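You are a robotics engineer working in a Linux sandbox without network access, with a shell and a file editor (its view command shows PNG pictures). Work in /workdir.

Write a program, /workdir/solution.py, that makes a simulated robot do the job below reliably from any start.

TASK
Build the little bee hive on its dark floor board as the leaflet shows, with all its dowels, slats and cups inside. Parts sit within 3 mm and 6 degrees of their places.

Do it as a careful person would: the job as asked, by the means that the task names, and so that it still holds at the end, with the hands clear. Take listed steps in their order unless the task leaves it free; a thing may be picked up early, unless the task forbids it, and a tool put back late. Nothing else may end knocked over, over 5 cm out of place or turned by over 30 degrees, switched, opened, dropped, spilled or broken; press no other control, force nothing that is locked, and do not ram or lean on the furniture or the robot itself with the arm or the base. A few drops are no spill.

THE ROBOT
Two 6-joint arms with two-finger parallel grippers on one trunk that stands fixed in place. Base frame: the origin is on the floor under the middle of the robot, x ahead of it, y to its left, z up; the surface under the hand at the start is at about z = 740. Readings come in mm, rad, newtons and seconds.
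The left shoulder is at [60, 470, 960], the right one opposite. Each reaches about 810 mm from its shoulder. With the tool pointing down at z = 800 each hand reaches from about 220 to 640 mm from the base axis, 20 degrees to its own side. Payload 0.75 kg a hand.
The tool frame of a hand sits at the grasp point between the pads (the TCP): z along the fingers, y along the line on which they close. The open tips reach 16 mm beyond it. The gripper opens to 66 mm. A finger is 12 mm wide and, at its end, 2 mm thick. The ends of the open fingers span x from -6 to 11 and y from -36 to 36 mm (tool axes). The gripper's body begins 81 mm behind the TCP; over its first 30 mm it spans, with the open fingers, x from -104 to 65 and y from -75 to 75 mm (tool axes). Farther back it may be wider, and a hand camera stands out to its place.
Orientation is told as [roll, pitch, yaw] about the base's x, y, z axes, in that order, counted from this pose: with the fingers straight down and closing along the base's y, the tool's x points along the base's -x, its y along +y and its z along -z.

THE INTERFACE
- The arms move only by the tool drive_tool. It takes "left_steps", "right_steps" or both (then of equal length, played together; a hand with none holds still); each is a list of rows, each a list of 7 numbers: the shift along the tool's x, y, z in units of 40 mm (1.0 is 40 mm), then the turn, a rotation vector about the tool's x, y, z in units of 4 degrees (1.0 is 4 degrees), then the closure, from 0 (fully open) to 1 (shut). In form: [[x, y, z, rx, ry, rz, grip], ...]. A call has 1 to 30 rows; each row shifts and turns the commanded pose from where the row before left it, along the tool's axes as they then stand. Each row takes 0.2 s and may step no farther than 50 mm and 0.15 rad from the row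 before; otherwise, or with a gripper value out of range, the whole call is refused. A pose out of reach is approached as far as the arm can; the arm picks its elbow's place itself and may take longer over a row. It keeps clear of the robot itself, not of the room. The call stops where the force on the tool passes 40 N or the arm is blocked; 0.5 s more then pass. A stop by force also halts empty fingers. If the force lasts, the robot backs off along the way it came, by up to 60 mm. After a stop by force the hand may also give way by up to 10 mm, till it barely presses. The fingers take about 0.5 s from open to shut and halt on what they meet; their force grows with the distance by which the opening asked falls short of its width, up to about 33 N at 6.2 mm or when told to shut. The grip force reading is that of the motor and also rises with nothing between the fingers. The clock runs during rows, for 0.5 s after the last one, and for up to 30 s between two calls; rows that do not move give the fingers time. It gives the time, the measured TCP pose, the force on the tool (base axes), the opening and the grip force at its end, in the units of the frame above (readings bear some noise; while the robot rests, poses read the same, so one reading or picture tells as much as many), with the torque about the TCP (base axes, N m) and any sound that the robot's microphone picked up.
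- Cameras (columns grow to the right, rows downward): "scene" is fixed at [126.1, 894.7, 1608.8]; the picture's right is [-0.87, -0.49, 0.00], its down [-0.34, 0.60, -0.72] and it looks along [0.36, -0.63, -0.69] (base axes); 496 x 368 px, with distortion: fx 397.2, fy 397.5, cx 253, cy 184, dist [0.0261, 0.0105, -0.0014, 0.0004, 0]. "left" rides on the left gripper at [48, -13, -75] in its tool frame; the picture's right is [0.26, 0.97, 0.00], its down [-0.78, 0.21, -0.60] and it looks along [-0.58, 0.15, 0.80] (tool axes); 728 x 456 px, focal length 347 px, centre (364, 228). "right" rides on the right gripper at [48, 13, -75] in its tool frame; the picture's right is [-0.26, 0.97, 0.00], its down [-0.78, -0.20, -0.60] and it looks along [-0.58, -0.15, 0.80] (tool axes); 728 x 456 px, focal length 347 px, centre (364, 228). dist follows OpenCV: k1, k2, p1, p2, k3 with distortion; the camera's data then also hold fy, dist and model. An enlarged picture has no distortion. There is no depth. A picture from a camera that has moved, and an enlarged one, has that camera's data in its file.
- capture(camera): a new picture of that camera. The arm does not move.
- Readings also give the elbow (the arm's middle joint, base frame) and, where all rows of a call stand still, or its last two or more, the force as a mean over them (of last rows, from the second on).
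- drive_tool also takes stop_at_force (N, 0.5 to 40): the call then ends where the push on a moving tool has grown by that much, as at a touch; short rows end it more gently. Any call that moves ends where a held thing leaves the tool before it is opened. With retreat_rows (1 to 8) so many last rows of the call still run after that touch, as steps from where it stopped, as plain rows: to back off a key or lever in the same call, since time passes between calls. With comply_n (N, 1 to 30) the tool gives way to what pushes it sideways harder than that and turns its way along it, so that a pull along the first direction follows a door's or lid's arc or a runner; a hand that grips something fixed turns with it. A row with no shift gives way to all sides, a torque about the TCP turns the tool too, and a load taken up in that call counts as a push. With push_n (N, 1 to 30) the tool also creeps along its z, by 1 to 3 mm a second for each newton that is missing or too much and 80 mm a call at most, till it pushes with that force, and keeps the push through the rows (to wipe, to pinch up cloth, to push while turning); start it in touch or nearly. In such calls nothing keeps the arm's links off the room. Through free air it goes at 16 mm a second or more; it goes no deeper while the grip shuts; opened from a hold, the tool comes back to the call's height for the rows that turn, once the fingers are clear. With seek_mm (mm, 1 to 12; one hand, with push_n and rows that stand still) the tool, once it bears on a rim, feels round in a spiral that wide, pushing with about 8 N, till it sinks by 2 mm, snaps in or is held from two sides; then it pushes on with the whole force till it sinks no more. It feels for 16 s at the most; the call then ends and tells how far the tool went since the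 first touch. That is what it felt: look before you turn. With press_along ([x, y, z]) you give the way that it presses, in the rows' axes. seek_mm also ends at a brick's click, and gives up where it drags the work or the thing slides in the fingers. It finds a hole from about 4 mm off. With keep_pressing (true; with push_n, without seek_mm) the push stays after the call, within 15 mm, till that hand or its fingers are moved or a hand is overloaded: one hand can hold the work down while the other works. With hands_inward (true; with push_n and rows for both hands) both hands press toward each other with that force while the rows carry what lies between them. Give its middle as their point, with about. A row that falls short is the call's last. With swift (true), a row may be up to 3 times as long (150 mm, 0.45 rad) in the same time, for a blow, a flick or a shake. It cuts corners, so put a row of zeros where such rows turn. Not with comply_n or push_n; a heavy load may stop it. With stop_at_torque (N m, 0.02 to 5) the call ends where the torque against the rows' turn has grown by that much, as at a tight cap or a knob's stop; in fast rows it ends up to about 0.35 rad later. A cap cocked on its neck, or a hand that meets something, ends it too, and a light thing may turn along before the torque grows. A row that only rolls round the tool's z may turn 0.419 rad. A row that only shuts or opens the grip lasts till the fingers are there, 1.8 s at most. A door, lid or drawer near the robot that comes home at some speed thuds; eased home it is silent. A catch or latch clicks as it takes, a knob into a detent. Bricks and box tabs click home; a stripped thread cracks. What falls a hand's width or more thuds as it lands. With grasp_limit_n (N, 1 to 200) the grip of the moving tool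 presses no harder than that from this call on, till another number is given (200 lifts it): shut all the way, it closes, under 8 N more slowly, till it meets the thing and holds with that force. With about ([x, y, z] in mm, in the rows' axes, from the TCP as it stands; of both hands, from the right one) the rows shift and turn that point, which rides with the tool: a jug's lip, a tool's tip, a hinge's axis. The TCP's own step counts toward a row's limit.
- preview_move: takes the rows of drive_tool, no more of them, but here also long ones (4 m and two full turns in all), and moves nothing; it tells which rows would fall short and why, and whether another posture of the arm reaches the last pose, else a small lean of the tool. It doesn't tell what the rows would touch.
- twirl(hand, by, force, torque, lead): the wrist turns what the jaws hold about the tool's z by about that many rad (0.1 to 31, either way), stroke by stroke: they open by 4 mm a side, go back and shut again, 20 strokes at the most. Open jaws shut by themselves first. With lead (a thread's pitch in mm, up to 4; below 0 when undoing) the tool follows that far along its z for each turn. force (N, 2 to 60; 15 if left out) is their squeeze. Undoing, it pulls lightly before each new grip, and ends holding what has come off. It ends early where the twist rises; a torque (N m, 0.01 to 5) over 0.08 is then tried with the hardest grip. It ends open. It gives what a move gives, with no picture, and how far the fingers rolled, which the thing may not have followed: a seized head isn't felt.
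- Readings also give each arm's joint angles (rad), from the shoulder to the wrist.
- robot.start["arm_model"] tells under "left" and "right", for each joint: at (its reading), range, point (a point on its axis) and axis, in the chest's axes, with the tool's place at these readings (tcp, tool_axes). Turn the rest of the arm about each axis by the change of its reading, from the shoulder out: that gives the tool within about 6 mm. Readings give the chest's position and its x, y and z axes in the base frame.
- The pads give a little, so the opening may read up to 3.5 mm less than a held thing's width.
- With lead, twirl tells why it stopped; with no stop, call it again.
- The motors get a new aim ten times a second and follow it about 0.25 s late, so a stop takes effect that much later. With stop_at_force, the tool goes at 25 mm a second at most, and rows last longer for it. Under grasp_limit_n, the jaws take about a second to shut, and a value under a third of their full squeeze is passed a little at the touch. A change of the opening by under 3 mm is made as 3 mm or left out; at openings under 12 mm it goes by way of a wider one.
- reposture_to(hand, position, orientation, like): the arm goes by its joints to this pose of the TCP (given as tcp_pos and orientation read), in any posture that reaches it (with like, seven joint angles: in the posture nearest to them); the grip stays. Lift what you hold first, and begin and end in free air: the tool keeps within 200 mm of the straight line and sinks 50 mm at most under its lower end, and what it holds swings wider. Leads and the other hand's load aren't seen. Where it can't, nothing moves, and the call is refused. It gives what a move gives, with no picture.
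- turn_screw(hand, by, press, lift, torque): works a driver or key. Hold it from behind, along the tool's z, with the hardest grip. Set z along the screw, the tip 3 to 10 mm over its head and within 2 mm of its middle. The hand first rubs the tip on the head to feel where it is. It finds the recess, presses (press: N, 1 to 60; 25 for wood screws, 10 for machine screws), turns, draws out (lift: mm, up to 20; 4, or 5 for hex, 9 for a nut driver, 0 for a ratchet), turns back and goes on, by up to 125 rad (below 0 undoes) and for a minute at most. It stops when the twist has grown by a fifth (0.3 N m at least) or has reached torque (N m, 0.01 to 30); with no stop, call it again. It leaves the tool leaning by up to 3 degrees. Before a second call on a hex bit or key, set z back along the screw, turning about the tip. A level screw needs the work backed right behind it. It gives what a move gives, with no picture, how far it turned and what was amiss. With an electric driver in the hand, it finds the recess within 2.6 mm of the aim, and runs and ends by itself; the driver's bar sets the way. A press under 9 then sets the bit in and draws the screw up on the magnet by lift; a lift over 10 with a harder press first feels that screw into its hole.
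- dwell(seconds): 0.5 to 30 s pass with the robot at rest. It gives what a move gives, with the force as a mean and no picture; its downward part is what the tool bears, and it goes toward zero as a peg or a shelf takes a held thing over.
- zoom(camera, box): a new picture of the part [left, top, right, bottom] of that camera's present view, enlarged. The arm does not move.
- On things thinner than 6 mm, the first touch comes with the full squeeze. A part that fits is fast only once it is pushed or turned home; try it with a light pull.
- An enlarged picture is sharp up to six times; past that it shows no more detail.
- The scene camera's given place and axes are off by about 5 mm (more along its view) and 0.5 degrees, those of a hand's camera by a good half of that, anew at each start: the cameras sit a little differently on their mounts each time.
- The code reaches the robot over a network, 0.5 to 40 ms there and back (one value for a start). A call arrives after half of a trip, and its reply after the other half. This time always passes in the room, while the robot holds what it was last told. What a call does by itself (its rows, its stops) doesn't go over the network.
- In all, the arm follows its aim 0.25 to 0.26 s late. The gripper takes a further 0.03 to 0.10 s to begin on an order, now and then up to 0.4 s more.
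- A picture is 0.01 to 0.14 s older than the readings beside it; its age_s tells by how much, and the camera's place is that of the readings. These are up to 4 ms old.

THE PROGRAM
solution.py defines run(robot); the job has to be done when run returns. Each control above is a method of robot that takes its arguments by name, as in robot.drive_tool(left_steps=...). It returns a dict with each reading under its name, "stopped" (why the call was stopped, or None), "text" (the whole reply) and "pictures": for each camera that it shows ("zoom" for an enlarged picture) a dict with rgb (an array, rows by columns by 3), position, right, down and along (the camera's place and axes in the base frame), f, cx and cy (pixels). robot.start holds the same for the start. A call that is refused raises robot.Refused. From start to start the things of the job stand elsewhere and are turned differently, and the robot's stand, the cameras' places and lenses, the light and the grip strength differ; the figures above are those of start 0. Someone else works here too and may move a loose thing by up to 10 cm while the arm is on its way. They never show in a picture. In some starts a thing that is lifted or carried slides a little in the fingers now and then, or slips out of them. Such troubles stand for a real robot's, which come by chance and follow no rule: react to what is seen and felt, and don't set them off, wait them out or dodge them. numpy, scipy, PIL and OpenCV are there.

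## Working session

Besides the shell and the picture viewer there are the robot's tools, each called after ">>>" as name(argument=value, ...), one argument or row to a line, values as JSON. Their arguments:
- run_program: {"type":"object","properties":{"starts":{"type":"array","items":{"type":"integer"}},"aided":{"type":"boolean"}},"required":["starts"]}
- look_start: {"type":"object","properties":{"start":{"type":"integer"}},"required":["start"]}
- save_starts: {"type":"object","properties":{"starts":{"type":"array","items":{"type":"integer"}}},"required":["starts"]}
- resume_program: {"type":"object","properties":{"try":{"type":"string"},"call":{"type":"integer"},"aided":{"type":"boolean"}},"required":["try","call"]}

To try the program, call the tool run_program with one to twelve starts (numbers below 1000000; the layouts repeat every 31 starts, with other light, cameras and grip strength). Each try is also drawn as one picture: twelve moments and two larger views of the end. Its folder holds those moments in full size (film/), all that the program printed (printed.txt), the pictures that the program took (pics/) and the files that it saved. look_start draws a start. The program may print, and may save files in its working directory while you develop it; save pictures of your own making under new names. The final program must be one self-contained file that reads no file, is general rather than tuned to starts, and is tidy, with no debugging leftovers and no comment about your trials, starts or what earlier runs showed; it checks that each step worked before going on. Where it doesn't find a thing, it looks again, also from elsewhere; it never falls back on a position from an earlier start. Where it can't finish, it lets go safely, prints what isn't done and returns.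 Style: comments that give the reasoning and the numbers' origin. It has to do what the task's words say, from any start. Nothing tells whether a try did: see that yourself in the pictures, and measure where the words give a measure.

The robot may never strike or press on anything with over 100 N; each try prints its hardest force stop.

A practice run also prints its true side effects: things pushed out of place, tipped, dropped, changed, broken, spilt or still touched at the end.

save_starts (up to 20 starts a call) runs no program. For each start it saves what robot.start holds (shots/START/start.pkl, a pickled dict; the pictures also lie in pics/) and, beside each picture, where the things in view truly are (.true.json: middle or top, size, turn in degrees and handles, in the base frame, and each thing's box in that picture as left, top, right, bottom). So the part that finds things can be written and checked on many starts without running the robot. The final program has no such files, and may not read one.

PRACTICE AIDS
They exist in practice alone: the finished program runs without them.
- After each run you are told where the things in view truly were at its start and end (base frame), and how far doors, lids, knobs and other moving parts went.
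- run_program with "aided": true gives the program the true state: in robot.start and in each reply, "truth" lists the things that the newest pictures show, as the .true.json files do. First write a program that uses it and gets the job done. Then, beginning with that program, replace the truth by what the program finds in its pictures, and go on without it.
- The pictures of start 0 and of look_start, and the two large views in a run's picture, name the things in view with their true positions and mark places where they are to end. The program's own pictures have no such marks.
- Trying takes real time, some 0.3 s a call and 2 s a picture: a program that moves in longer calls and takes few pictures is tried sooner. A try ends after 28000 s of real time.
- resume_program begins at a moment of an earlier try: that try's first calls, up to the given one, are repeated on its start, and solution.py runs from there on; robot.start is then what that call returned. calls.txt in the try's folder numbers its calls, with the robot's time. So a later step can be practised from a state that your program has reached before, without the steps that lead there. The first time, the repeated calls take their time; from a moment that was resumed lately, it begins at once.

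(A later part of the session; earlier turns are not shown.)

```bash
cd /workdir && cat src/g_bench.py src/h_plan.py
```

```text
# ---------------------------------------------------------------------------------------------
# The bench: both arms, and the things found on the table
# ---------------------------------------------------------------------------------------------

# What there is to find, big things first: they set the arms right and hide less than they show.
THINGS = dict(nest=1, brood=1, lid=1, honey=1, floor=1, tray=1, leaflet=1, slat=3, rest=1, plate=1, cup=2,
              bung=1, dowel=6)
# Turns and shifts after which a part looks much the same, and that its marks have to tell apart.
QUARTERS, SLIDES = turn(2, rad([0, 90, 180, 270])), np.array([0, -10, 10, -20, 20])
LOOK_ALIKE = dict(nest=QUARTERS, brood=QUARTERS, honey=QUARTERS, floor=QUARTERS, lid=QUARTERS[:2],
                  tray=QUARTERS[::2], plate=QUARTERS[::2], slat=shift(x=SLIDES), rest=shift(y=SLIDES))
REST_H = 12.0


class Bench:
    def __init__(self, robot):
        self.robot, self.belief, self.parts = robot, Belief(), []
        self.arms = {hand: Arm(robot, self.belief, hand) for hand in SIDE}
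        self.rng = np.random.default_rng(1)

    def all(self, kind):
        return [part for part in self.parts if part.kind == kind]

    def relief(self, without=(), hands=()):
        return Relief(pieces_of(part for part in self.parts if part not in without)
                      + [apply(arm.tool.T, piece) for arm in hands for piece in BODY + fingers(arm.gap)])

    def expected(self, part, view, extra=0):
        """How many points of the part's edges the view should show; a mark counts so much extra."""
        back = inv(view.T)
        edges = Edges(view, part, {p: back @ p.T for p in [part, *self.parts]}, 6)
        return len(edges.uv) + extra * edges.marks.sum()

    def evidence(self, part, views, most):
        """Fits the part in the views that show most of it.  Gives the share of its edges that was
        found, and the number of marks found less those missed."""
        counts = np.array([self.expected(part, view, 10 * (part.kind == "slat")) for view in views])
        found, marks = np.zeros(2), 0.0
        for k in np.argsort(-counts)[:most]:
            if counts[k] >= max(10, 0.15 * counts.max()):
                fit = Fit(views[k], [part], self.parts, 6000)
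                (share, n), (mark_share, mark_n) = fit.quality(), fit.quality(marks=True)
                found, marks = found + [share * n, n], marks + (mark_share - 0.5) * mark_n
                if share > (0.7 if part.shape.big else 0.55):
                    fit.accept()
        return found[0] / max(found[1], 15), marks

    def confirm(self, kind, T, views, sigma, former):
        """Takes up a part near T if the edges bear it out.  In doubt it is turned as it was before."""
        before, best = self.belief.save(), None
        for change in LOOK_ALIKE.get(kind, [np.eye(4)]):
            self.belief.restore(before)
            part = Part(self.belief, kind, None, T @ change, spread(0, 0))
            self.belief.loosen(part, sigma, pose(p=T[:3, 3]))
            share, marks = self.evidence(part, views, 4)
            marks += 0 if former is None else 10 * part.T[:3, 0] @ former[:3, 0]
            note("confirm", kind, (T @ change)[:2, 3].round(), part.T[:2, 3].round(), round(share, 2), round(marks))
            if share > 0.5 and (best is None or marks > best[0]):
                best = marks, part, self.belief.save()
        self.belief.restore(best[2] if best else before)
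        if best:
            self.parts.append(best[1])
            return best[1]

    def hunt(self, kind, views, wanted, stances=None, former=None):
        """Looks in these views for so many more parts of a kind; gives those that it found."""
        relief, shape, found = self.relief(), SHAPES[kind], []

        def allowed(T):
            reach = np.minimum(*(norm(T[:, :2, 3] - shoulder(hand)[:2, 3], axis=1) for hand in SIDE))
            return (reach < 900) & (T[:, 0, 3] > 150) & (relief.height(T[:, :3, 3], 5) < T[:, 2, 3] + 2)

        stances = stances or [shift(z=TABLE + REST_H * (kind == "slat"))]
        palettes = [Palette(view, self.parts, self.rng) for view in views]
        if kind == "rest":
            slats = np.array([slat.T for slat in self.all("slat")])
            guesses = [(1, upright(*slats[:, :2, 3].mean(0), TABLE, yaw_of(slats[0])))] if len(slats) == 3 else []
        elif views[0].arm.aligned:
            guesses = candidates(shape, stances, palettes, allowed, 2 * wanted + 2, self.rng)
        else:       # as yet the views don't agree with one another: each makes its own guess
            guesses = sorted((guess for p in palettes for guess in candidates(shape, stances, [p], allowed, 1, self.rng)),
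                             key=lambda guess: -guess[0])[:4]
        size = np.ptp(shape.cloud[:, :2], axis=0).mean()
        off = 2 + size / 20 + 15 * (not views[0].arm.aligned)
        for score, T in guesses:
            if len(found) < wanted and (kind == "rest" or score > 0.25 + 0.04 * len(views) * views[0].arm.aligned and allowed(T[None])[0]):
                note("score", round(score, 1))
                part = self.confirm(kind, T, views, spread([off, off, 0.1], [0.1, 0.1, 2 if kind == 'rest' else 6]), former)
                if part:
                    found.append(part)
                    relief = self.relief()
        return found

    def align(self, views):
        """Sets the arms right by the big parts, clearest views first.  True fits find 80 to 95 % of
        the edges; one that takes the inside of a wall for its outside finds about half."""
        big = [part for part in self.parts if part.shape.big]
        counts = np.array([[self.expected(part, view) for part in big] + [0] for view in views])
        for k in np.argsort(-counts.max(1)):
            parts = [part for part, count in zip(big, counts[k]) if count > 70]
            while parts:
                fit = Fit(views[k], parts, self.parts, 6000)
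                good = [part for part in parts if fit.quality(part)[0] > 0.72]
                if good == parts:
                    fit.accept()
                    break
                parts = good

    def missing(self):
        return {kind: count - len(self.all(kind)) for kind, count in THINGS.items() if count > len(self.all(kind))}

    def take_stock(self, views):
        """Finds what is missing.  First each arm is set right by a big part on its own side."""
        known = list(self.parts)
        for hand, arm in self.arms.items():
            own = [view for view in views if view.arm is arm]
            for kind in ("nest", "brood", "honey", "lid")[::-SIDE[hand]]:
                if own and not arm.aligned and not self.all(kind):
                    self.hunt(kind, own, 1)
                    self.align(own)
        for kind, count in self.missing().items():
            self.hunt(kind, views, count)
            if kind == "floor":
                self.align(views)
        for arm in self.arms.values():
            arm.suppose(arm.q)
        for part in self.parts:
            if part not in known:
                self.belief.loosen(part, spread([0.7, 0.7, 0], [0, 0, 0.3]))

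    def find_area(self, views):
        """The table is known to be there between the things on it and up to its front edge, which is
        the nearest line along which all views show a strong change of colour."""
        corners = np.vstack(pieces_of(self.parts))[:, :2]
        front, ys = corners[:, 0].min(), np.percentile(corners[:, 1], (2, 98))
        lines = grid(front - 200, front + 10, -250, 450, TABLE, TABLE, 5).reshape(141, -1, 3)
        change, seen = 0, 1
        for view in views:
            uv, depth = view.project(apply(inv(view.T), lines))
            shown, colours = view.free(uv) & (depth > 50), view.colours(uv)
            step, level = contrast(colours[:, :-4], colours[:, 4:])
            shown = shown[:, :-4] & shown[:, 4:]
            change, seen = change + (np.minimum(step / level, 0.4) * shown).sum(0), seen + shown.sum(0)
        edge = min(lines[0, 1:-3, 0][change / seen > 0.7 * max(change / seen)].max(), front)
        note("edge", edge, front)
        self.area = ConvexHull(np.vstack([corners, [(edge, y) for y in ys]])).equations

# ---------------------------------------------------------------------------------------------
# Planning: which hand takes a part how, where it sets it down on the way, and the arm's route
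# ---------------------------------------------------------------------------------------------

def filled(corners, pitch):
    """Points about pitch apart throughout the convex hull of the corners, the corners among them."""
    s = np.linspace(0, 1, 25)[:, None, None, None]
    points = np.vstack([corners, (s * corners + (1 - s) * corners[:, None]).reshape(-1, 3)])
    return np.vstack([corners, points[np.unique(np.round(points / pitch), axis=0, return_index=True)[1]]])


def shell(corners, pitch):
    """Points on the faces of a block."""
    points = grid(*np.c_[corners.min(0), corners.max(0)].ravel(), pitch)
    return points[((points == corners.min(0)) | (points == corners.max(0))).any(1)]


FINGER_CLOUD = np.vstack([filled(FINGER[0], 6), filled(FINGER[1], 16)])
BODY_CLOUD = np.vstack([shell(corners, 20) for corners in BODY])


def finger_cloud(gap):
    return np.vstack([(FINGER_CLOUD + [0, gap / 2, 0]) * [1, k, 1] for k in (-1, 1)])


def hand_cloud(arm):
    """Points all over the hand and under what it holds, in the tool frame."""
    held = [apply(arm.held.local, arm.held.shape.cloud)] if arm.held else []
    return np.vstack([finger_cloud(arm.gap), BODY_CLOUD, *held])


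TILTS = rad([-20, -10, 0, 10, 20, 28, 35, 41, 46, 50, 54])


class Handling:
    """How a kind of part is taken.

    The fingers close level, across a width, at one of the places (x, y and the heading of the
    tool's tilt), and their lowest corner stays at the height low; the pads bear on the part inset
    mm from their tips.  The part looks the same in so many turns about its upright axis.
    """

    def __init__(self, kind, width, places, low, inset, turns, kg=0.0, squeeze=200):
        self.width, self.opening, self.kg, self.squeeze = width, width + 14, kg, squeeze
        self.turns, self.fingers = turn(2, np.arange(turns) * 2 * np.pi / turns), finger_cloud(self.opening)
        x, y, heading, cost, tilt = np.array([(*place, tilt) for place in places for tilt in TILTS]).T
        R = pointing(heading, tilt)
        G = pose(R, np.c_[x, y, 0 * x] - R @ [TIP_X, 0, TIP_Z - inset])
        G[:, 2, 3] += low - apply(G, FINGER[0])[..., 2].min(1)
        alone = Relief([piece + [500, 0, TABLE] for piece in SHAPES[kind].pieces])
        fits = alone.headroom(shift(500, 0, TABLE) @ G, BODY_CLOUD, 4) > 4
        # Tilted a little, the camera gets the best look under the fingers.
        self.grasps, self.costs = G[fits], (cost + ((tilt - 0.25) / 0.6) ** 2)[fits]


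def walls(at, quarters, costs=(0, 0, 0, 0), nearer=(0, 22)):
    """Places on walls this far from the middle, counted from the one at the back.  A place nearer
    to the hand than the wall's middle gains reach, but the weight then twists the pads."""
    return [(at * np.cos(a) - d * np.cos(heading), at * np.sin(a) - d * np.sin(heading), heading, costs[k] + d / 6)
            for k in quarters for a in [k * np.pi / 2] for heading in (a - np.pi / 2, a + np.pi / 2) for d in nearer]


MIDDLE, AROUND = [(0, 0, 0, 0)], 24
HANDLING = {kind: Handling(kind, *how) for kind, how in dict(
    nest=(20, walls(70, range(4), (1, 0, 1, 0)), NEST_H - 24, 14, 1, 0.3),      # notched walls hold less well
    brood=(20, walls(70, range(4)), BROOD_H - 24, 14, 1, 0.25),
    honey=(20, walls(70, range(4)), HONEY_H - 24, 14, 1, 0.3),
    lid=(17, walls(50, (0,)), LID_TOP + 2.5, 8, 2, 0.26),
    plate=(5, walls(0, (0,), nearer=(0,)), 41, 4, 1),
    slat=(12, [(x, 0, 0, abs(x) / 40) for x in (0, -20, -35)], 2.5, 4, 2),
    dowel=(10, MIDDLE, 18, 5, AROUND),
    cup=(28, MIDDLE, 12, 6, AROUND, 0, 12),
    bung=(24, MIDDLE, 17, 5, AROUND)).items()}
RELAY_COST = 4.0


def awkwardness(arm, how, T, relief, lift):
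    """For tool poses, how near they come to the arm's limits and to things; inf if too near."""
    near = norm(T[:, :3, 3] - HAND * T[:, :3, 2] - arm.base.T[:3, 3], axis=1) < 610
    room = np.full(len(T), -1.0)
    room[near] = np.minimum(*(slack(arm.joints_for(shift(z=z) @ T[near])) for z in (0, lift)))
    cost = np.where(room > 0.02, 3 * np.maximum(1 - room / 0.35, 0) ** 2, np.inf)
    for cloud, margin, least, penalty in ((how.fingers, 2, 0.5, np.inf), (BODY_CLOUD, 10, 5, np.inf),
                                          (how.fingers, 7, 0.5, 1.5), (BODY_CLOUD, 20, 18, 1.5)):
        left = np.flatnonzero(np.isfinite(cost))
        cost[left[relief.headroom(T[left], cloud, margin) < least]] += penalty
    return cost


class Stances:
    """What each hold (a hand and a grasp) costs with the part at each of some poses, at the best
    of the turns that look the same."""

    def __init__(self, arms, how, poses, relief, lift=30, holds=True):
        self.poses = poses[:, None] @ how.turns
        costs = np.full((*self.poses.shape[:2], len(arms), len(how.grasps)), np.inf)
        for k, tried in enumerate(np.broadcast_to(holds, costs[0, 0].size).reshape(len(arms), -1)):
            T = self.poses[:, :, None] @ how.grasps[tried]
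            cost = awkwardness(arms[k], how, T.reshape(-1, 4, 4), relief, lift)
            costs[:, :, k, tried] = cost.reshape(T.shape[:3]) + how.costs[tried]
        costs = costs.reshape(*self.poses.shape[:2], -1)
        self.turn, self.cost = costs.argmin(1), costs.min(1)

    def pose(self, place, hold):
        return self.poses[place, self.turn[place, hold]]


class Leg:
    """One pick and place: the hand, the tool's pose on the part, and the part's pose at the end."""

    def __init__(self, arm, grasp, end, final, cost):
        self.arm, self.grasp, self.end, self.final, self.cost = arm, grasp, end, final, cost


def free_spots(bench, part, relief):
    """Poses at which the part would stand free on the table, and a cost for those with little room."""
    how, corners = HANDLING[part.kind], np.vstack(part.shape.pieces)
    size = np.ptp(corners[:, :2], axis=0).min()
    spots = grid(200, 750, -650, 750, TABLE, TABLE, 12 if size > 100 else 24)
    spots = spots[(spots[:, :2] @ bench.area[:, :2].T + bench.area[:, 2]).max(1) < -35]
    spots = spots[relief.height(spots, int(size / 2) + 8) == TABLE]
    yaws = yaw_of(bench.all("floor")[0].T) + np.arange(AROUND // len(how.turns)) * 2 * np.pi / AROUND
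    T = (pose(p=spots)[:, None] @ turn(2, yaws)).reshape(-1, 4, 4)
    foot = grid(*np.c_[corners.min(0), corners.max(0)][:2].ravel(), 0, 0, 12)
    T = T[relief.headroom(T, foot, 10) >= 0]
    # Where few turns fit, a pose is rare and comes first; among the rest, chance thins them out.
    _, spot, fits = np.unique(T[:, :2, 3], axis=0, return_inverse=True, return_counts=True)
    T = T[np.argsort(fits[spot.ravel()] * bench.rng.random(len(T)))]
    return T, np.where(relief.headroom(T, foot, 22) >= 0, 0, 1.5)


def plan_leg(bench, part, goal, lift, relays=2, chance=0):
    """The first leg of the cheapest way to bring the part to the goal.  Chance adds up to so
    much to the cost of each hold, so that one that has failed isn't tried over and over."""
    arms, how, relief = list(bench.arms.values()), HANDLING[part.kind], bench.relief([part])
    start = Stances(arms, how, part.T[None], relief)
    start.cost += chance * bench.rng.random(start.cost.shape)
    end = Stances(arms, how, goal[None], relief, lift)
    to_go, via = end.cost[0], np.full(end.cost.shape[1], -1)
    for count in range(1, relays + 1):
        if (start.cost[0] + to_go).min() <= count * RELAY_COST + 3 * count - 2 + start.cost.min() + end.cost.min():
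            break
        holds = np.isfinite(start.cost[0]) | np.isfinite(end.cost[0]) | (count > 1)
        spots, tight = (x[:300000 // len(how.turns) // holds.sum()] for x in free_spots(bench, part, relief))
        if len(spots):
            spots, to_go, via = Stances(arms, how, spots, relief, holds=holds), end.cost[0], 0 * via - 1
            for _ in range(count):
                onward = spots.cost + (RELAY_COST + tight + (spots.cost + to_go).min(1))[:, None]
                via = np.where(onward.min(0) < to_go, onward.argmin(0), via)
                to_go = np.minimum(onward.min(0), to_go)
    hold = np.argmin(start.cost[0] + to_go)
    cost = start.cost[0, hold] + to_go[hold]
    if not np.isfinite(cost):
        raise Trouble("no hand can bring the %s to its place" % part.kind)
    # The grasp is told on the part as it is known, so the end is turned back by as much.
    spin = inv(part.T) @ start.pose(0, hold)
    there = end.pose(0, hold) if via[hold] < 0 else spots.pose(via[hold], hold)
    arm, grasp = divmod(hold, len(how.grasps))
    return Leg(arms[arm], spin @ how.grasps[grasp], there @ inv(spin), via[hold] < 0, cost)


def route(arm, goal, relief):
    """Joint angles to pass on the way to the goal's: straight, or by way of poses farther up and in."""
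    cloud = hand_cloud(arm)

    def retreats(q):
        T = arm.tool_at(q)
        out = (T[:3, 3] - arm.base.T[:3, 3]) * [1, 1, 0]
        moves = [up * UP - back * out / norm(out) for up in (30, 70, 120, 180, 250) for back in (0, 50, 120, 200)
                 if norm(out) - back > 230]
        found = arm.joints_for(pose(p=np.reshape(moves, (-1, 3))) @ T)
        return [q, *found[(slack(found) > 0) & (np.abs(found - q).max(1) < 1.3)]]

    def length(a, b):
        return norm((b - a) * [450, 450, 300, 150, 150, 100])

    def risk(a, b):
        """Grows with the way that is spent within 25 mm of something, or so low that a box that has
        been moved could be met, or with the part leaning; it is inf if the way touches something."""
        T = arm.tool_at(np.linspace(a, b, int(length(a, b) / 12) + 2))
        if relief.headroom(T[1:-1], cloud, 5).min(initial=9) < 1:
            return np.inf
        lean = lean_of(T @ arm.held.local) - lean_of(T[[0, -1]] @ arm.held.local).max() if arm.held else 0
        low = TABLE + NEST_H + 10 - apply(T, cloud)[..., 2].min(1)
        return length(a, b) * np.mean(np.clip(25 - relief.headroom(T, cloud, 25), 0, 40) / 2 + np.clip(low, 0, 10) / 4
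                                      + 8 * np.maximum(lean - 0.15, 0))

    firsts = [(length(arm.q, q) + risk(arm.q, q), q) for q in retreats(arm.q)]
    lasts = [(length(q, goal) + risk(q, goal), q) for q in retreats(goal)]
    best, way = np.inf, None
    for least, a, b in sorted(((c + d + length(a, b), a, b) for c, a in firsts for d, b in lasts), key=lambda w: w[0]):
        if least < best and (cost := least + risk(a, b)) < best:
            best, way = cost, [a, b, goal]
    if way is None:
        raise Trouble("there is no free way for the %s arm" % arm.hand)
    return way


def vantages(bench, arm, parts, at, distance, hands=()):
    """Tool poses from which the open hand's camera looks at a point, with their costs: how many mm
    of doubt a picture would leave of the parts' places, and a little for the arm's way."""
    out = at - arm.base.T[:3, 3]
    heading, tilt, side, row = np.array(list(itertools.product(
        np.arctan2(out[1], out[0]) + rad([-45, 0, 45]), rad(range(-25, 55, 15)), rad([-30, 0, 30]), (-0.45, -0.15)))).T
    R = rot(2, heading) @ rot(1, -tilt) @ rot(0, side) @ DOWN
    ahead = np.c_[0 * row, row, 1 + 0 * row] * (distance / np.hypot(1, row))[:, None]       # in the upper half
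    T = pose(R, at - (R @ apply(arm.camera.local, ahead)[..., None])[..., 0])
    q, cloud = arm.joints_for(T), np.vstack([finger_cloud(FULL_GAP), BODY_CLOUD])
    good = (slack(q) > 0.08) & (bench.relief(hands=hands).headroom(T, cloud, 20) > 20)
    near = {p: p.T for p in bench.parts if p in parts or norm(p.T[:3, 3] - at) < 250}

    def doubt(part, T):
        back, size = inv(T @ arm.camera.local), np.ptp(part.shape.points, axis=0).max() / 2
        e = Edges(arm.open_view, part, {p: back @ near[p] for p in near}, 8)
        J = e.slope(back @ near[part]) / e.noise[:, None]
        return np.sqrt(inv(J.T @ J / 4 + np.diag(spread(3, 3) ** -2)).diagonal() @ [1, 1, 4, size ** 2, size ** 2, 0])

    return [(sum(doubt(part, T) for part in parts) + 0.1 * norm(q - arm.q), T) for T, q in zip(T[good], q[good])]
```

```bash
cd /workdir && cat src/i_skills.py
```

```text
# ---------------------------------------------------------------------------------------------
# Skills: look, travel, pick up and set down
# ---------------------------------------------------------------------------------------------

PARKED = (-50, 240, 1080, 0)


class Worker(Bench):
    working = None          # the arm whose turn it is

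    def other(self, arm):
        return next(other for other in self.arms.values() if other is not arm)

    def travel(self, arm, T):
        goal = arm.joints_for(T)
        if slack(goal) < -0.01:
            raise Trouble("the %s arm can't reach there" % arm.hand)
        path = [arm.q]
        for q in route(arm, goal, self.relief([arm.held], [self.other(arm)])):
            if np.abs(q - path[-1]).max() > 1e-6:
                path += list(arm.rows_between(path[-1], q, 30 if arm.held else 42))
        arm.fly(path[1:] or path)
        note("travel", arm.hand, len(path), deg6(between(T, arm.tool.T)))

    def park(self, arm):
        if norm(arm.tool.T[:3, 3] - arm.polar(*PARKED)[:3, 3]) > 80:
            self.travel(arm, arm.polar(*PARKED))

    def take_turn(self, arm):
        """Only one arm works at a time; the other waits beside the table."""
        self.working = arm
        self.park(self.other(arm))

    def free_hand(self, arm):
        """Opens the empty hand fully, where there is room for that."""
        self.rise(arm, 6)
        arm.set_grip(FULL_GAP)

    def look_round(self, again=True):
        """Looks over the whole table with both hands for what is missing; again, from other places."""
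        views, aside, z = [], again * self.rng.uniform(5, 20), 1070 - again * self.rng.uniform(20, 50)
        for arm in self.arms.values():
            self.take_turn(arm)
            self.free_hand(arm)
            for k, inward in enumerate((58, 32, 5, -22)):
                for radius, tilt in ((240, -22), (370, -8), (505, 5))[::(-1) ** k]:
                    T = arm.polar(inward - aside, radius + 30 * (k == 0), z, tilt + 8 * (k == 0))
                    if slack(arm.joints_for(T)) > 0 and self.relief().headroom(T[None], hand_cloud(arm), 20) > 20:
                        self.travel(arm, T)
                        views.append(arm.picture())
        self.take_stock(views)
        return views

    def survey(self):
        for arm in self.arms.values():
            self.travel(arm, arm.polar(-22, 240, 1070, -22))
            arm.find_mount()
        views = self.look_round(again=False)
        for _ in range(2):
            if self.missing():
                views += self.look_round()
        if not self.all("floor"):
            raise Trouble("the floor board can't be found")
        self.find_area(views)
        self.home = self.all("floor")[0].T[:3, 3]

    def in_view(self, view):
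        back, shown = inv(view.T), []
        for part in self.parts:
            uv, depth = view.project(apply(back @ part.T, part.shape.points[::7]))
            if (((uv > 0) & (uv < view.size)).all(1) & (depth > 20) & (depth < 450)).any():
                shown.append(part)
        return shown

    def match(self, view, skip=()):
        """Corrects the belief by a view.  Gives, for each part that should show, the share of its
        edges that were found and their number.  Parts that don't fit have no say."""
        shown = self.in_view(view)
        parts, seen = [p for p in shown if p.kind != "leaflet" and p not in skip], {}
        while parts:
            fit = Fit(view, parts, shown)
            seen.update({part: fit.quality(part) for part in parts})
            good = [part for part in parts if seen[part][0] > 0.5 and seen[part][1] > 5]
            if all(seen[part][1] <= 5 for part in parts if part not in good):
                fit.accept()
                break
            parts = good
        picture_note(view, fit if parts else None, seen)
        return seen

    def look(self, arm, tag="", skip=()):
        """Takes a picture and matches it.  A part that plainly isn't there is noted as lost."""
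        def hive_share(seen):
            shares, counts = np.array([(0.6, 10), *(seen[part] for part in seen if part.built)]).T
            return shares @ counts / counts.sum()

        view, floor = arm.picture(), self.all("floor")[0]
        state_note(self, view, tag)
        before = self.belief.save()
        seen = self.match(view, skip)
        if hive_share(seen) < 0.55:         # the hive may have been pushed along
            after = self.belief.save()
            self.belief.restore(before)
            self.belief.loosen(floor, spread([6, 6, 0], [0, 0, 2.5]))
            again = self.match(view, skip)
            if hive_share(again) > 0.62:
                seen = again
            else:
                self.belief.restore(after)
        for part, (share, count) in seen.items():
            if part is not arm.held and not part.built and count > 25:
                part.lost = share < (0.55 if part.lost else 0.35)
        floor.lost = hive_share(seen) < 0.4 or floor.lost and hive_share(seen) < 0.65
        return view, seen

    def refit(self, view, part, sigma, about=None):
        """Allows that the part has moved by about sigma, and keeps that only if its edges bear it out."""
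        before = self.belief.save()
        self.belief.loosen(part, sigma, about)
        fit = Fit(view, [part], self.in_view(view), 6000)
        share, count = fit.quality()
        note("  refit", part.kind, "%.0f/%d" % (100 * share, count))
        if share > 0.55 and count > 10:
            fit.accept()
            return share
        self.belief.restore(before)
        return 0

    def look_in_hand(self, arm, tag, give):
        """Looks at the held part, which may have given by so many mm, and at what lies round it.
        Where hardly any of it shows, it is taken to be as it was."""
        part, pads = arm.held, arm.tool.T @ shift(z=8)
        self.belief.loosen(part, give * spread([1, 0.1, 1], [0.3, 2, 0.3]), pads)
        before = part.local
        view, seen = self.look(arm, tag)
        share, count = seen.get(part, (0, 0))
        if share < 0.6 and not self.refit(view, part, spread([4, 0.3, 4], [1, 8, 1]), pads) and count > 30:
            raise Trouble("the %s isn't in the hand as it was taken" % part.kind)
        note("   slid", deg6(untwist(shift(z=-8) @ part.local @ inv(before) @ shift(z=8))))

    def rise(self, arm, clear=12):
        """Goes straight up till what the hand holds is clear of all that is near, or it could open."""
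        cloud = np.vstack([hand_cloud(arm), *(finger_cloud(gap) for gap in (45, FULL_GAP) if not arm.held)])
        up = clear - self.relief([arm.held]).headroom(arm.tool.T[None], cloud, 5)[0]
        if up > 0:
            arm.go(shift(z=up) @ arm.tool.T, 10)

    def go_to_see(self, parts, at, distance, seen_from=()):
        """Takes a hand to where it sees the parts round a point best, and not from where they have
        been seen.  The hand at work is liked better than the one that is parked."""
        eyes = np.reshape([view.T[:3, 3] for view in seen_from] + [[0, 0, 0]], (-1, 3))
        for arms in ([self.working], self.arms.values()):
            options = [(cost + 5 * np.exp(-(norm(eyes - T[:3, 3], axis=1).min() / 150) ** 2), arm, T)
                       for arm in arms for cost, T in vantages(self, arm, parts, at, distance)]
            if options:
                _, arm, T = min(options, key=lambda option: option[0])
                self.take_turn(arm)
                self.free_hand(arm)
                self.travel(arm, T)
                return arm
        raise Trouble("no hand can look at the %s" % parts[0].kind)

    def search(self, part, anew=False):
        """Finds a lost part, or finds any part anew.  The hive is known by its topmost big part."""
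        group = [p for p in self.parts if p.built] if part.built else [part]
        sign = max(group, key=lambda p: (p.shape.big, p.T[2, 3]))
        former, views = sign.T, []
        for offset in [(0, 0, 0), (0, 0, 0), *ring(130, 0, 5)]:
            try:
                arm = self.go_to_see([sign], former[:3, 3] + offset, 330, views)
            except Trouble:
                continue
            views.append(self.look(arm, "search")[0])
            if not part.lost and not anew:
                return
            if len(views) > 1:
                levels = [former[2, 3]] if part.built else [TABLE, TABLE + REST_H][:1 + (part.kind == "slat")]
                known, before = self.parts, self.belief.save()
                self.parts = [p for p in known if p not in group]
                found = [p.T for p in self.hunt(sign.kind, views, 1, [shift(z=z) for z in levels], former)]
                self.belief.restore(before)
                self.parts = known
                if found:
                    self.belief.put(part, None, found[0] @ inv(sign.T) @ part.T, spread([2, 2, 0.3], [0.2, 0.2, 1]))
                    part.lost = False
                    note("FOUND", part.kind, deg6(between(former, found[0])))
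                    return
                if not part.lost:
                    return
        if part.built:
            raise Trouble("the hive can't be found")
        self.parts.remove(part)
        self.look_round()

    def take_hold(self, part, leg):
        """Closes the fingers on the part; gives the twist by which they missed the planned grasp."""
        arm, how = leg.arm, HANDLING[part.kind]

        def tool(z=0):
            return shift(z=z) @ part.T @ leg.grasp

        self.take_turn(arm)
        arm.ask_gap(how.opening)
        clear = np.vstack(pieces_of([part]))[:, 2].max() + 6 - apply(tool(), FINGER[0])[:, 2].min()
        hovers = np.array([tool(clear + up) @ shift(z=-back) for up, back in ((15, 30), (30, 15), (30, 0), (15, 0), (0, 0))])
        self.travel(arm, hovers[np.argmax(np.minimum(slack(arm.joints_for(hovers)), 0.02))])
        view, seen = self.look(arm, "hover")
        part.lost = seen.get(part, (0,))[0] < 0.55 and not self.refit(view, part, spread([4, 4, 0.3], [0.3, 0.3, 4]))
        if any(p.lost for p in self.parts):
            raise Trouble("something isn't where it was")
        arm.go(tool(clear + 12), 20)
        for attempt in range(4):
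            for _ in range(3):
                arm.approach(tool(clear))
                off = between(tool(clear), arm.tool.T)
                note(" near", deg6(off))
                if norm(off[:2]) < 2.5:
                    break
            arm.fly(arm.line(tool(clear), tool(), 7), onward=True)
            if attempt == 0:
                self.look(arm, "down")
            off = between(tool(), arm.tool.T)
            note(" down", deg6(off), arm.force)
            if part.lost:
                raise Trouble("the %s isn't between the fingers" % part.kind)
            if norm(off[:2]) < 2.5 and abs(off[2]) < 2.2:
                break
            arm.go(tool(clear))
        else:
            raise Trouble("the fingers don't get down round the %s" % part.kind)
        off = untwist(inv(arm.tool.T) @ tool())
        arm.set_grip(0, grasp_limit_n=how.squeeze)
        note(" gap", arm.gap, deg6(between(tool(), arm.tool.T)))
        if abs(arm.gap - how.width + 1) > 3:
            part.lost = True
            raise Trouble("the fingers missed the %s" % part.kind)
        return off

    def pick(self, part, leg):
        arm, off = leg.arm, self.take_hold(part, leg)
        self.belief.put(part, arm.tool, twist(off * [1, 0, 1, 0, 1, 0]) @ inv(leg.grasp), spread(0, 0))
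        self.belief.loosen(part, spread([0.5, 0.3, 0.7], [0.6, 0.5, 0.6]), arm.tool.T @ shift(z=8))
        arm.held, arm.load = part, HANDLING[part.kind].kg
        arm.go(shift(z=30) @ arm.tool.T, 10)
        self.look_in_hand(arm, "lifted", 0.8)

    def release(self, arm, opening):
        """Eases the arm where it stands, so that it doesn't spring when the fingers open."""
        arm.held, arm.way = None, 0 * arm.way
        arm.follow([arm.q])
        arm.set_grip(opening)
        self.rise(arm)

    def let_go(self, arm, parent):
        self.belief.attach(arm.held, parent)
        self.release(arm, HANDLING[arm.held.kind].opening)

    def shake(self):
        """Pushing may have moved the hive on the table, and each box on its dowels."""
        for part in self.parts:
            if part.built and part.shape.big:
                self.belief.loosen(part, spread([1, 1, 0], [0, 0, 0.4]) * (1 if part.kind == "floor" else 0.6))

    def set_down(self, arm, end):
        """Stands the held part on the table."""
        part = arm.held

        def tool(z):
            return shift(z=z) @ end @ inv(part.local)

        self.travel(arm, tool(25))
        self.look_in_hand(arm, "over", 0.4)
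        arm.approach(tool(4))
        arm.follow(arm.line(tool(4), tool(0), 2), 3, onward=True)
        note(" set", deg6(between(end, part.T)), arm.force)
        self.let_go(arm, None)
        self.belief.put(part, None, upright(*part.T[:2, 3], TABLE, yaw_of(part.T)), spread([1.5, 1.5, 0.2], [0.1, 0.1, 1]))
```

```bash
cd /workdir && cat src/j_job.py; cat tools/dev.py tools/job_dev.py tools/sq_dev.py
```

```text
# ---------------------------------------------------------------------------------------------
# The job
# ---------------------------------------------------------------------------------------------

class Seat:
    """How a kind of part goes into its place, which is depth mm below the rim.

    The hand can't be aimed as finely as most parts fit.  So the part comes down off centre and
    leaning (degrees: its +x and its +y side are lower), with its low edge surely inside, and is
    swept across till that edge catches.  A move is x, y, the lowest corner's height over the rim
    and a turn in degrees.  Each way can be mirrored in x and y.
    """

    def __init__(self, depth, lean=(0, 0), moves=((0, 0, 0, 0),), mirrors=(), over=None, let_go=0, within=2.2, stir=False):
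        self.depth, self.over, self.let_go, self.within, self.stir = depth, over or (0, 0, depth + 20), let_go, within, stir
        self.ways = [(turn(1, rad(lean[0] * x)) @ turn(0, rad(-lean[1] * y)), np.multiply(moves, (x, y, 1, rad(x * y))))
                     for x, y in mirrors or [(1, 1)]]


CORNERS = list(itertools.product((1, -1), repeat=2))
DOWEL_DEPTH, PUSH = 13.3, 5.0
BOX = Seat(30 - DOWEL_DEPTH, within=1.4, stir=True)
SEATS = dict(
    nest=BOX, brood=BOX, honey=BOX, dowel=Seat(DOWEL_DEPTH, within=1.4, stir=True),
    # The plate is laid against the wall first.  It drops the last 17 mm: no finger fits behind it.
    plate=Seat(26, (-3, 4), [(-4, -4, 3, 0), (3.5, -4, 3, 0), (3.5, -4, 0, 0), (3, 4, -1, 0), (2, 1, -2, 0)],
               CORNERS[:2], over=(-12, 0, 46), let_go=17),
    # A slat's low end finds its notch, then the notch's end; then the high end is swung into its own.
    slat=Seat(9, (2, 10), [(-4.5, -4.5, 0, 0), (-4.5, 2, -2, 1.2), (3.5, 0, -4, 1.4), (2, 2.5, -5, -1.4), (1, 1, -5, -0.3)],
              CORNERS),
    cup=Seat(7, (5, 5), [(-2.2, -2.2, 0, 0), (2.5, 2.5, -1, 0), (1, 1, -2, 0)], CORNERS, over=(0, 0, 52), stir=True),
    lid=Seat(LID_PLUG, (1.4, 1.4), [(-4, -4, 0, 0), (3.5, -3, -2, 0), (2, 4, -3, 0), (1, 1, -3, 0)], CORNERS),
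    bung=Seat(14, (5, 5), [(-2, -2, 0, 0), (2.5, 2.5, -1, 0), (1, 1, -2, 0)], CORNERS, within=1.8, stir=True))


def dowels(box, height):
    return [("dowel", box, (x, y, height - DOWEL_DEPTH)) for x, y in HOLES[::-1]]


STEPS = [*dowels("floor", FLOOR_H), ("nest", "floor", (0, 0, FLOOR_H)), ("plate", "nest", (-83, 0, 4)),
         *[("slat", "nest", (0, y, NEST_H - 9)) for y in NOTCHES], *dowels("nest", NEST_H),
         ("brood", "nest", (0, 0, NEST_H)), *dowels("brood", BROOD_H), ("honey", "brood", (0, 0, BROOD_H)),
         *[("cup", "honey", (x, y, HONEY_FLOOR - 7)) for x, y in CUP_SEATS],
         ("lid", "honey", (0, 0, HONEY_H - LID_PLUG)), ("bung", "lid", (0, 0, LID_TOP - 14.5))]


class Fitting:
    """Puts the part that an arm holds into its place, which is local on the parent."""

    def __init__(self, worker, arm, parent, local):
        self.worker, self.arm, self.part, self.parent, self.local = worker, arm, arm.held, parent, local
        self.seat, self.floor, self.belief = SEATS[self.part.kind], worker.all("floor")[0], worker.belief
        cloud = self.part.shape.cloud
        self.foot = cloud[cloud[:, 2] < 4] * [1, 1, 0] @ local[:3, :3].T       # in the parent's axes
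        self.spin = pose(local[:3, :3])

    def place(self):
        return self.parent.T @ pose(p=self.local[:3, 3])

    def tool(self, x=0, y=0, z=0, yaw=0, lean=np.eye(4)):
        return self.place() @ upright(x, y, z, yaw) @ lean @ self.spin @ inv(self.part.local)

    def now(self):
        """The part's pose against its place."""
        return inv(self.place()) @ self.part.T @ inv(self.spin)

    def height(self):
        return apply(self.now(), self.foot)[:, 2].max()

    def report(self, tag, T=None):
        off = untwist(self.now() if T is None else self.now() @ inv(inv(self.place()) @ T @ self.part.local @ inv(self.spin)))
        note(" " + tag, deg6(off), "F", self.arm.force, "h %.1f" % self.height())

    def press(self, poses, push=PUSH):
        self.arm.follow(np.vstack([self.arm.line(a, b, 2) for a, b in zip(poses, poses[1:])]), push, onward=True)

    def poses(self, way, above=0):
        lean, moves = way
        rim = self.seat.depth - apply(lean, self.foot)[:, 2].min()
        return [self.tool(x, y, rim + z + above, yaw, lean) for x, y, z, yaw in moves]

    def ways(self):
        """The ways that the arm can take, those with the most room first.  A sweep may push the box
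        along by a mm or two; among equals, one that pushes it back toward its place is liked best."""
        arm, relief, rated = self.arm, self.worker.relief([self.part]), []
        back = np.clip(apply(inv(self.parent.T), self.worker.home)[:2], -3, 3)
        for way in self.seat.ways:
            T = np.array(self.poses(way) + self.poses(way, 15)[:1])
            room = min(relief.headroom(T, finger_cloud(arm.gap), 2).min(), relief.headroom(T, BODY_CLOUD, 6).min())
            room = min(slack(arm.joints_for(T)).min(), 0.2) + min(room, 5) / 50
            rated.append((room - np.sign(way[1][0, :2]) @ back / 100, way))
        rated.sort(key=lambda entry: -entry[0])
        note(" ways", np.array([r for r, _ in rated]) * 100)
        return [way for rating, way in rated if rating > min(0.1, rated[0][0] - 0.05)]

    def attempt(self, way):
        arm, seat = self.arm, self.seat
        arm.go(self.poses(way, 15)[0])
        for k in range(5):
            arm.approach(self.poses(way, 3)[0])
            if k == 0:
                self.worker.look_in_hand(arm, "rim", 0.2)
            start, corners = self.poses(way, 3)[0], self.foot @ self.spin[:3, :3]
            self.report("rim", start)
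            if norm((apply(self.part.T, corners) - apply(start @ self.part.local, corners))[:, :2], axis=1).max() < seat.within:
                break
        poses, free = [start, *self.poses(way)], np.count_nonzero(way[1][:, 2] > 0)
        if free:
            self.press(poses[:free + 1], 0)
        self.press(poses[free:])
        self.report("swept")
        inside = self.tool(z=max(seat.depth - 3, seat.let_go))
        self.press([poses[-1], inside])
        self.report("in")
        for r in (2.5, 4, 5.5) if seat.stir else ():
            if self.now()[2, 3] > seat.depth - 2.5:
                self.press([inside, *(self.tool(*p) for p in ring(r, seat.depth - 1, 8)[[*range(8), 0]]), inside])
                self.report("stirred")
        if self.now()[2, 3] < seat.depth - 1.5:
            self.press([inside, self.tool(z=seat.let_go)])
        self.worker.shake()
        self.worker.look_in_hand(arm, "home", 1.0)
        self.report("home")
        return self.height() < seat.let_go + min((seat.depth - seat.let_go) / 2, 5) and norm(self.now()[:2, 3]) < 3.5

    def centre(self):
        """A box has some play on its dowels, which mustn't add up from level to level: it is nudged
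        till it stands square over the floor board."""
        aim, last = np.zeros(3), self.tool()
        for _ in range(8):
            T = inv(self.floor.T) @ self.part.T @ inv(self.spin)
            off = np.r_[T[:2, 3], yaw_of(T)]
            note(" centre", off * [1, 1, 57.3], "aim", aim * [1, 1, 57.3])
            if norm(off * [1, 1, 70]) < 1:
                break
            aim = np.clip(aim - 0.7 * off, [-3, -3, -0.03], [3, 3, 0.03])
            self.press([last, last := self.tool(*aim[:2], 0, aim[2])], 0)

    def check(self):
        """Looks at the part after letting go, in doubt from a second side too; tells whether it sits.
        A picture tells little along its rays, so it is the height that counts: the rim guides the rest."""
        part, worker, views = self.part, self.worker, []
        size = np.ptp(part.shape.points, axis=0)
        for _ in range(2):
            self.belief.put(part, self.parent, self.local, spread(0, 0))
            arm = worker.go_to_see([part], apply(part.T, (0, 0, size[2] / 2)), max(150, 1.5 * size.max()), views)
            views.append(worker.look(arm, "check", [part])[0])
            before = self.belief.save()
            free = worker.refit(views[-1], part, spread([1.5, 1.5, 3 + self.seat.let_go / 2], 3))
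            self.report("as left %.2f" % free)
            astray, left = self.height() > 2.5 or norm(self.now()[:2, 3]) > 4.5, self.belief.save()
            self.belief.restore(before)
            seated = worker.refit(views[-1], part, spread([0.8, 0.8, 0.3], [0.15, 0.15, 0.5] if size.max() > 100 else 1.5))
            self.report("as seated %.2f" % seated)
            if seated and (not astray or seated > free - 0.03):
                return True
            self.belief.restore(left)
            if free and not astray:
                return True
        part.lost = not free
        return False

    def run(self):
        arm, seat = self.arm, self.seat
        self.worker.travel(arm, self.tool(*seat.over))
        self.worker.look_in_hand(arm, "over", 0.4)
        if self.floor.lost:
            raise Trouble("the hive isn't where it was")
        ways = self.ways()
        for k in range(5):
            if self.attempt(ways[k % len(ways)]):
                if arm.load:
                    self.centre()
                self.worker.let_go(arm, self.parent)
                return self.check()
            arm.go(shift(z=seat.depth + 12 - self.now()[2, 3]) @ arm.tool.T, 8)
        raise Trouble("the %s doesn't go in" % self.part.kind)


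class Builder(Worker):
    nudged = 0              # how often the stack has been squared up

    def choose(self, kind, goal, lift):
        """Of like parts, the one that is easy to take now and would be hard to get at later."""
        loose = [part for part in self.all(kind) if not part.built]
        if not loose:
            self.look_round()
            raise Trouble("no %s was in sight" % kind)
        hive = apply(self.all("floor")[0].T, grid(-80, 80, -80, 80, 0, 140, 1000))

        def cost(part):
            try:
                now = plan_leg(self, part, goal, lift, 1).cost
            except Trouble:
                now = 100
            later = Relief([hive, *pieces_of(other for other in self.parts if other is not part)])
            later = Stances(list(self.arms.values()), HANDLING[kind], part.T[None], later).cost.min()
            return now - min(later, 25) * (kind == "dowel")

        return min(loose, key=cost) if len(loose) > 1 else loose[0]

    def put_aside(self, arm):
        """Stands the held part on the nearest free spot that suits the grasp as it now is.  If it has
        turned too far in the fingers for that, it is let down leaning, and drops the last bit."""
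        part, how, relief = arm.held, HANDLING[arm.held.kind], self.relief([arm.held])
        spots, tight = (x[:100000 // len(how.turns)] for x in free_spots(self, part, relief))
        spots, tight = (spots[:, None] @ how.turns).reshape(-1, 4, 4), np.repeat(tight, len(how.turns))
        tight = tight + norm(spots[:, :3, 3] - part.T[:3, 3], axis=1) / 200
        for stance in (np.eye(4), pose(rot(2, -yaw_of(part.T)) @ part.T[:3, :3])):
            low = min(apply(stance @ inv(part.local), how.fingers)[:, 2].min() - 1.5, apply(stance, part.shape.cloud)[:, 2].min())
            ends = spots @ shift(z=-low) @ stance
            cost = awkwardness(arm, how, ends @ inv(part.local), relief, 30) + tight
            if np.isfinite(cost).any():
                self.set_down(arm, ends[np.argmin(cost)])
                return
        raise Trouble("there is no room to set the %s down" % part.kind)

    def recover(self):
        """After trouble: gets the hand empty and clear, and makes sure how the part then stands."""
        arm = self.working
        if arm.held and arm.gap < HANDLING[arm.held.kind].width - 4:        # it has slipped out
            self.belief.put(arm.held, None, upright(*arm.held.T[:2, 3], TABLE, yaw_of(arm.held.T)), spread(0, 0))
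            arm.held.lost, arm.held = True, None
        if not arm.held and arm.grip == 1:
            self.release(arm, arm.gap + 14)
        self.rise(arm)
        if part := arm.held:
            self.put_aside(arm)
            self.search(part, anew=True)

    def persist(self, work, tries):
        """Does a piece of work till it says that it is done; it is told how often it has gone wrong."""
        setbacks, trouble = 0, None
        for _ in range(tries):
            try:
                if trouble:
                    self.recover()
                    trouble = None
                for lost in [part for part in self.parts if part.lost]:
                    self.search(lost)
                if work(setbacks):
                    return
            except Trouble as error:
                note("TROUBLE", error)
                setbacks, trouble = setbacks + 1, error
        raise trouble or Trouble("it didn't come right in %d tries" % tries)

    def put_in(self, kind, base, at):
        parent, seat, part = self.all(base)[0], SEATS[kind], None

        def move(setbacks):
            nonlocal part
            goal, lift = parent.T @ shift(*at) @ shift(z=seat.let_go), seat.over[2] - seat.let_go
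            if part not in self.parts:
                part = self.choose(kind, goal, lift)
            leg = plan_leg(self, part, goal, lift, chance=setbacks)
            note("LEG", kind, leg.arm.hand, leg.final, "tilt %.0f" % np.degrees(np.arcsin(-leg.grasp[2, 0])), part.T[:3, 3], leg.end[:3, 3])
            local = shift(z=-seat.let_go) @ inv(parent.T) @ leg.end
            self.pick(part, leg)
            save_note(self, "picked", (part, leg, parent, local))
            if leg.final:
                part.built = Fitting(self, leg.arm, parent, local).run()
            else:
                self.set_down(leg.arm, leg.end)
            return part.built

        self.persist(move, 14)

    def misfit(self, box):
        """How a box stands against the floor board: x, y, and its turn in mm at 70 mm from the middle."""
        T = inv(self.all("floor")[0].T) @ box.T
        return np.r_[T[:2, 3], 70 * np.arctan(np.tan(yaw_of(T)))]

    def square_up(self, setbacks):
        """Each box has about 2 mm of play on its dowels, and fitting the later parts pushes it about.
        So one hand drags the stack by the lid till the lowest box stands right, then the next above
        it, and so on, while the other hand watches.  Tells whether there was nothing left to do."""
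        floor, *boxes = stack = [self.all(kind)[0] for kind in ("floor", "nest", "brood", "honey", "lid")]
        lid, middle, views = boxes[-1], apply(boxes[1].T, (0, 0, 0)), []
        self.shake()
        for _ in range(2):
            views.append(self.look(self.go_to_see(stack[:4], middle, 330, views), "inspect")[0])
        note("MISFIT", *(self.misfit(box) for box in boxes))
        if floor.lost:
            raise Trouble("the hive isn't where it was")
        if max(norm(self.misfit(box)) for box in boxes) < 1.4 + 0.3 * self.nudged:
            return True
        leg = plan_leg(self, lid, lid.T, 0, relays=0, chance=setbacks)
        arm, watcher = leg.arm, self.other(leg.arm)
        self.take_hold(lid, leg)
        options = vantages(self, watcher, stack[:4], middle, 330, [arm])
        if not options:
            raise Trouble("no hand can watch the hive")
        watcher.set_grip(FULL_GAP)
        self.travel(watcher, min(options, key=lambda option: option[0])[1])
        aim, axes, hold = np.zeros(3), floor.T, inv(floor.T) @ arm.tool.T
        self.shake()
        self.look(watcher, "watch")
        before = self.belief.save()
        for box in boxes:
            for k in range(10):
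                off = self.misfit(box)
                note(" nudge", box.kind, *(self.misfit(box) for box in boxes), "aim", aim, "F", arm.force)
                if norm(off) < (0.9 if k else 1.3):
                    break
                aim = np.clip(aim - off * np.clip(norm(off), 1.2, 2) / norm(off), [-12, -12, -4], [12, 12, 4])
                arm.insist(axes @ upright(*aim[:2], 1.5, aim[2] / 70) @ hold)
                self.belief.restore(before)
                self.belief.loosen(floor, spread([0.5, 0.5, 0], [0, 0, 0.2]))
                for loose in boxes:
                    self.belief.loosen(loose, spread([1.5, 1.5, loose is lid], [0.5 * (loose is lid)] * 2 + [0.7]))
                self.look(watcher, "watch")
        self.release(arm, HANDLING["lid"].opening)
        self.nudged += 1
        return False
import sys,os,time,json,pickle
os.environ.setdefault('OMP_NUM_THREADS','1'); sys.path.insert(0,'/workdir/tools')
import numpy as np, cv2
from hive import *
import hive as hv
from mont import mont
np.set_printoptions(precision=2,suppress=True,linewidth=190)
KIND={'nest box':'nest','brood box':'brood','honey box':'honey','hive lid':'lid','hive dowel':'dowel','entrance plate':'plate','bamboo slat':'slat','feeder cup':'cup','vent bung':'bung','hive floor':'floor','slat rest':'rest','dowel block':'tray'}
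def tpose(t):
    k=KIND.get(t['name']); c=t['centre']
    P=upright(c[0],c[1],t['foot_top_z'][0],rad(t['yaw']+90))
    return k,P@shift({'nest':5,'plate':7.5,'floor':7.5}.get(k,0))
def truth(s):
    T={}
    for c in ['scene','left','right']:
        for t in json.load(open(f'/workdir/shots/{s%31}/pics/000_{c}.true.json'))['things']: T[(t['name'],tuple(t['centre']))]=t
    return [x for x in map(tpose,T.values()) if x[0]]
def deg6(x): return np.r_[x[:3],np.degrees(x[3:])]
def draw(fit,scale=1,im=None):
    view=fit.view
    if im is None:
        im=view.rgb[:,:,::-1].copy(); im[view.robot>0]=im[view.robot>0]*.7+np.array([50,0,0])
        if scale!=1: im=cv2.resize(im,None,fx=scale,fy=scale,interpolation=cv2.INTER_CUBIC)
    for e in fit.edges:
        for (u,v),h in zip(e.uv,e.hits()):
            cv2.circle(im,(int(((u+.5)*scale-.5)*16),int(((v+.5)*scale-.5)*16)),14,(0,255,0) if h>.4 else (255,0,255),-1,cv2.LINE_AA,4)
    return im
class Rec:
    """records all replies"""
    def __init__(s,robot): s.r=robot; s.start=robot.start; s.Refused=robot.Refused; s.log=[]
    def __getattr__(s,n):
        def f(**k):
            r=getattr(s.r,n)(**k); s.log.append((n,k,r)); return r
        return f
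class Play:
    def __init__(s,start,log): s.start=start; s.log=list(log); s.Refused=RuntimeError
    def __getattr__(s,n):
        def f(**k):
            m,_,r=s.log.pop(0); assert m==n,(m,n); return r
        return f
def startno(): return int(os.getcwd().split('start')[-1].split('_')[0])
np.set_printoptions(precision=1,suppress=True,linewidth=190,floatmode='fixed')
class Count:
    """counts calls; logs stops, sounds and the truth"""
    def __init__(s,robot): s.r=robot; s.start=robot.start; s.Refused=robot.Refused; s.known={}; s.limit=1e9
    def __getattr__(s,n):
        if n.startswith('__'): raise AttributeError(n)
        def f(**k):
            if hv.CALLS[0]>s.limit: raise RuntimeError('too many calls')
            r=getattr(s.r,n)(**k); hv.CALLS[0]+=1; hv.CALLS[1]=r.get('clock',hv.CALLS[1])
            extra=[l for l in r['text'].split('\n') if l.strip() and l.split(':')[0] not in s.start and not l.startswith(('left_','right_','chest','clock'))]
            if n not in('capture','zoom') and (r['stopped'] or 'out of reach' in r['text'] or any('sound' in l or 'hear' in l or 'thud' in l or 'click' in l for l in extra) or n!='drive_tool' or 'push_n' in k): note('   REPLY',r['stopped'],' | '.join(extra)[:400])
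            pickle.dump((hv.CALLS[0],n,k,{a:({c:{x:y for x,y in p.items() if x!='rgb'} for c,p in b.items()} if a=='pictures' else b) for a,b in r.items() if a not in('text','truth')}),open('replies.pkl','ab'))
            if n=='capture' and r.get('truth'): pickle.dump((hv.CALLS[0],r['truth']),open('truth.pkl','ab'))
            return r
        return f
def setup(robot):
    hv.LOG=open('log.txt','w'); os.makedirs('see',exist_ok=True); os.makedirs('ck',exist_ok=True); hv.PICS='see'; hv.SAVE[0]=checkpoint; return Count(robot)
def bind(w,R):
    w.robot=R
    for a in w.arms.values(): a.robot=R
class Slim(pickle.Pickler):
    def persistent_id(s,o):
        if isinstance(o,Shape):
            for k,v in SHAPES.items():
                if v is o: return k
class Fat(pickle.Unpickler):
    def persistent_load(s,k): return SHAPES[k]
def checkpoint(w,tag='',extra=None):
    R=w.robot; bind(w,None)
    if tag is None: smooth=extra.smooth; extra.smooth=None
    with open('ck/%s%04d.pkl'%('v' if tag is None else '',hv.CALLS[0]),'wb') as f: Slim(f).dump((w,hv.CALLS,extra))
    bind(w,R)
    if tag is None: extra.smooth=smooth
    else: note('CHECKPOINT',tag,'t=%.0f cpu=%.0f'%(hv.CALLS[1],time.process_time()))
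def resume(R,path):
    w,c,extra=Fat(open(path,'rb')).load(); hv.CALLS[:]=c; bind(w,R)
    if isinstance(extra,View): extra.smooth=cv2.GaussianBlur(extra.rgb.astype(np.float32),(0,0),0.8)
    return w,extra
def unpickle(path):
    out=[]
    with open(path,'rb') as f:
        while True:
            try: out.append(pickle.load(f))
            except EOFError: return out
import sys; sys.path.insert(0,'/workdir/tools')
from dev import *
import traceback
def run(robot):
    R=setup(robot); w=Builder(R)
    try:
        w.survey(); checkpoint(w,'survey'); note('PARTS',' '.join(p.kind for p in w.parts))
        for k,step in enumerate(STEPS):
            R.limit=hv.CALLS[0]+220
            w.put_in(*step)
            checkpoint(w,'step %d'%k)
        w.travel(w.working,w.working.polar(*PARKED))
    except Exception:
        note(traceback.format_exc()); checkpoint(w,'failed')
import sys; sys.path.insert(0,'/workdir/tools')
from dev import *
import traceback,glob
def run(robot):
    R=setup(robot); w,_=resume(R,sorted(glob.glob('/workdir/runs/020_start%d/ck/0*.pkl'%startno()))[-1])
    try:
        w.persist(w.square_up,2)
        w.park(w.working)
    except Exception:
        note(traceback.format_exc()); checkpoint(w,'failed')
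```

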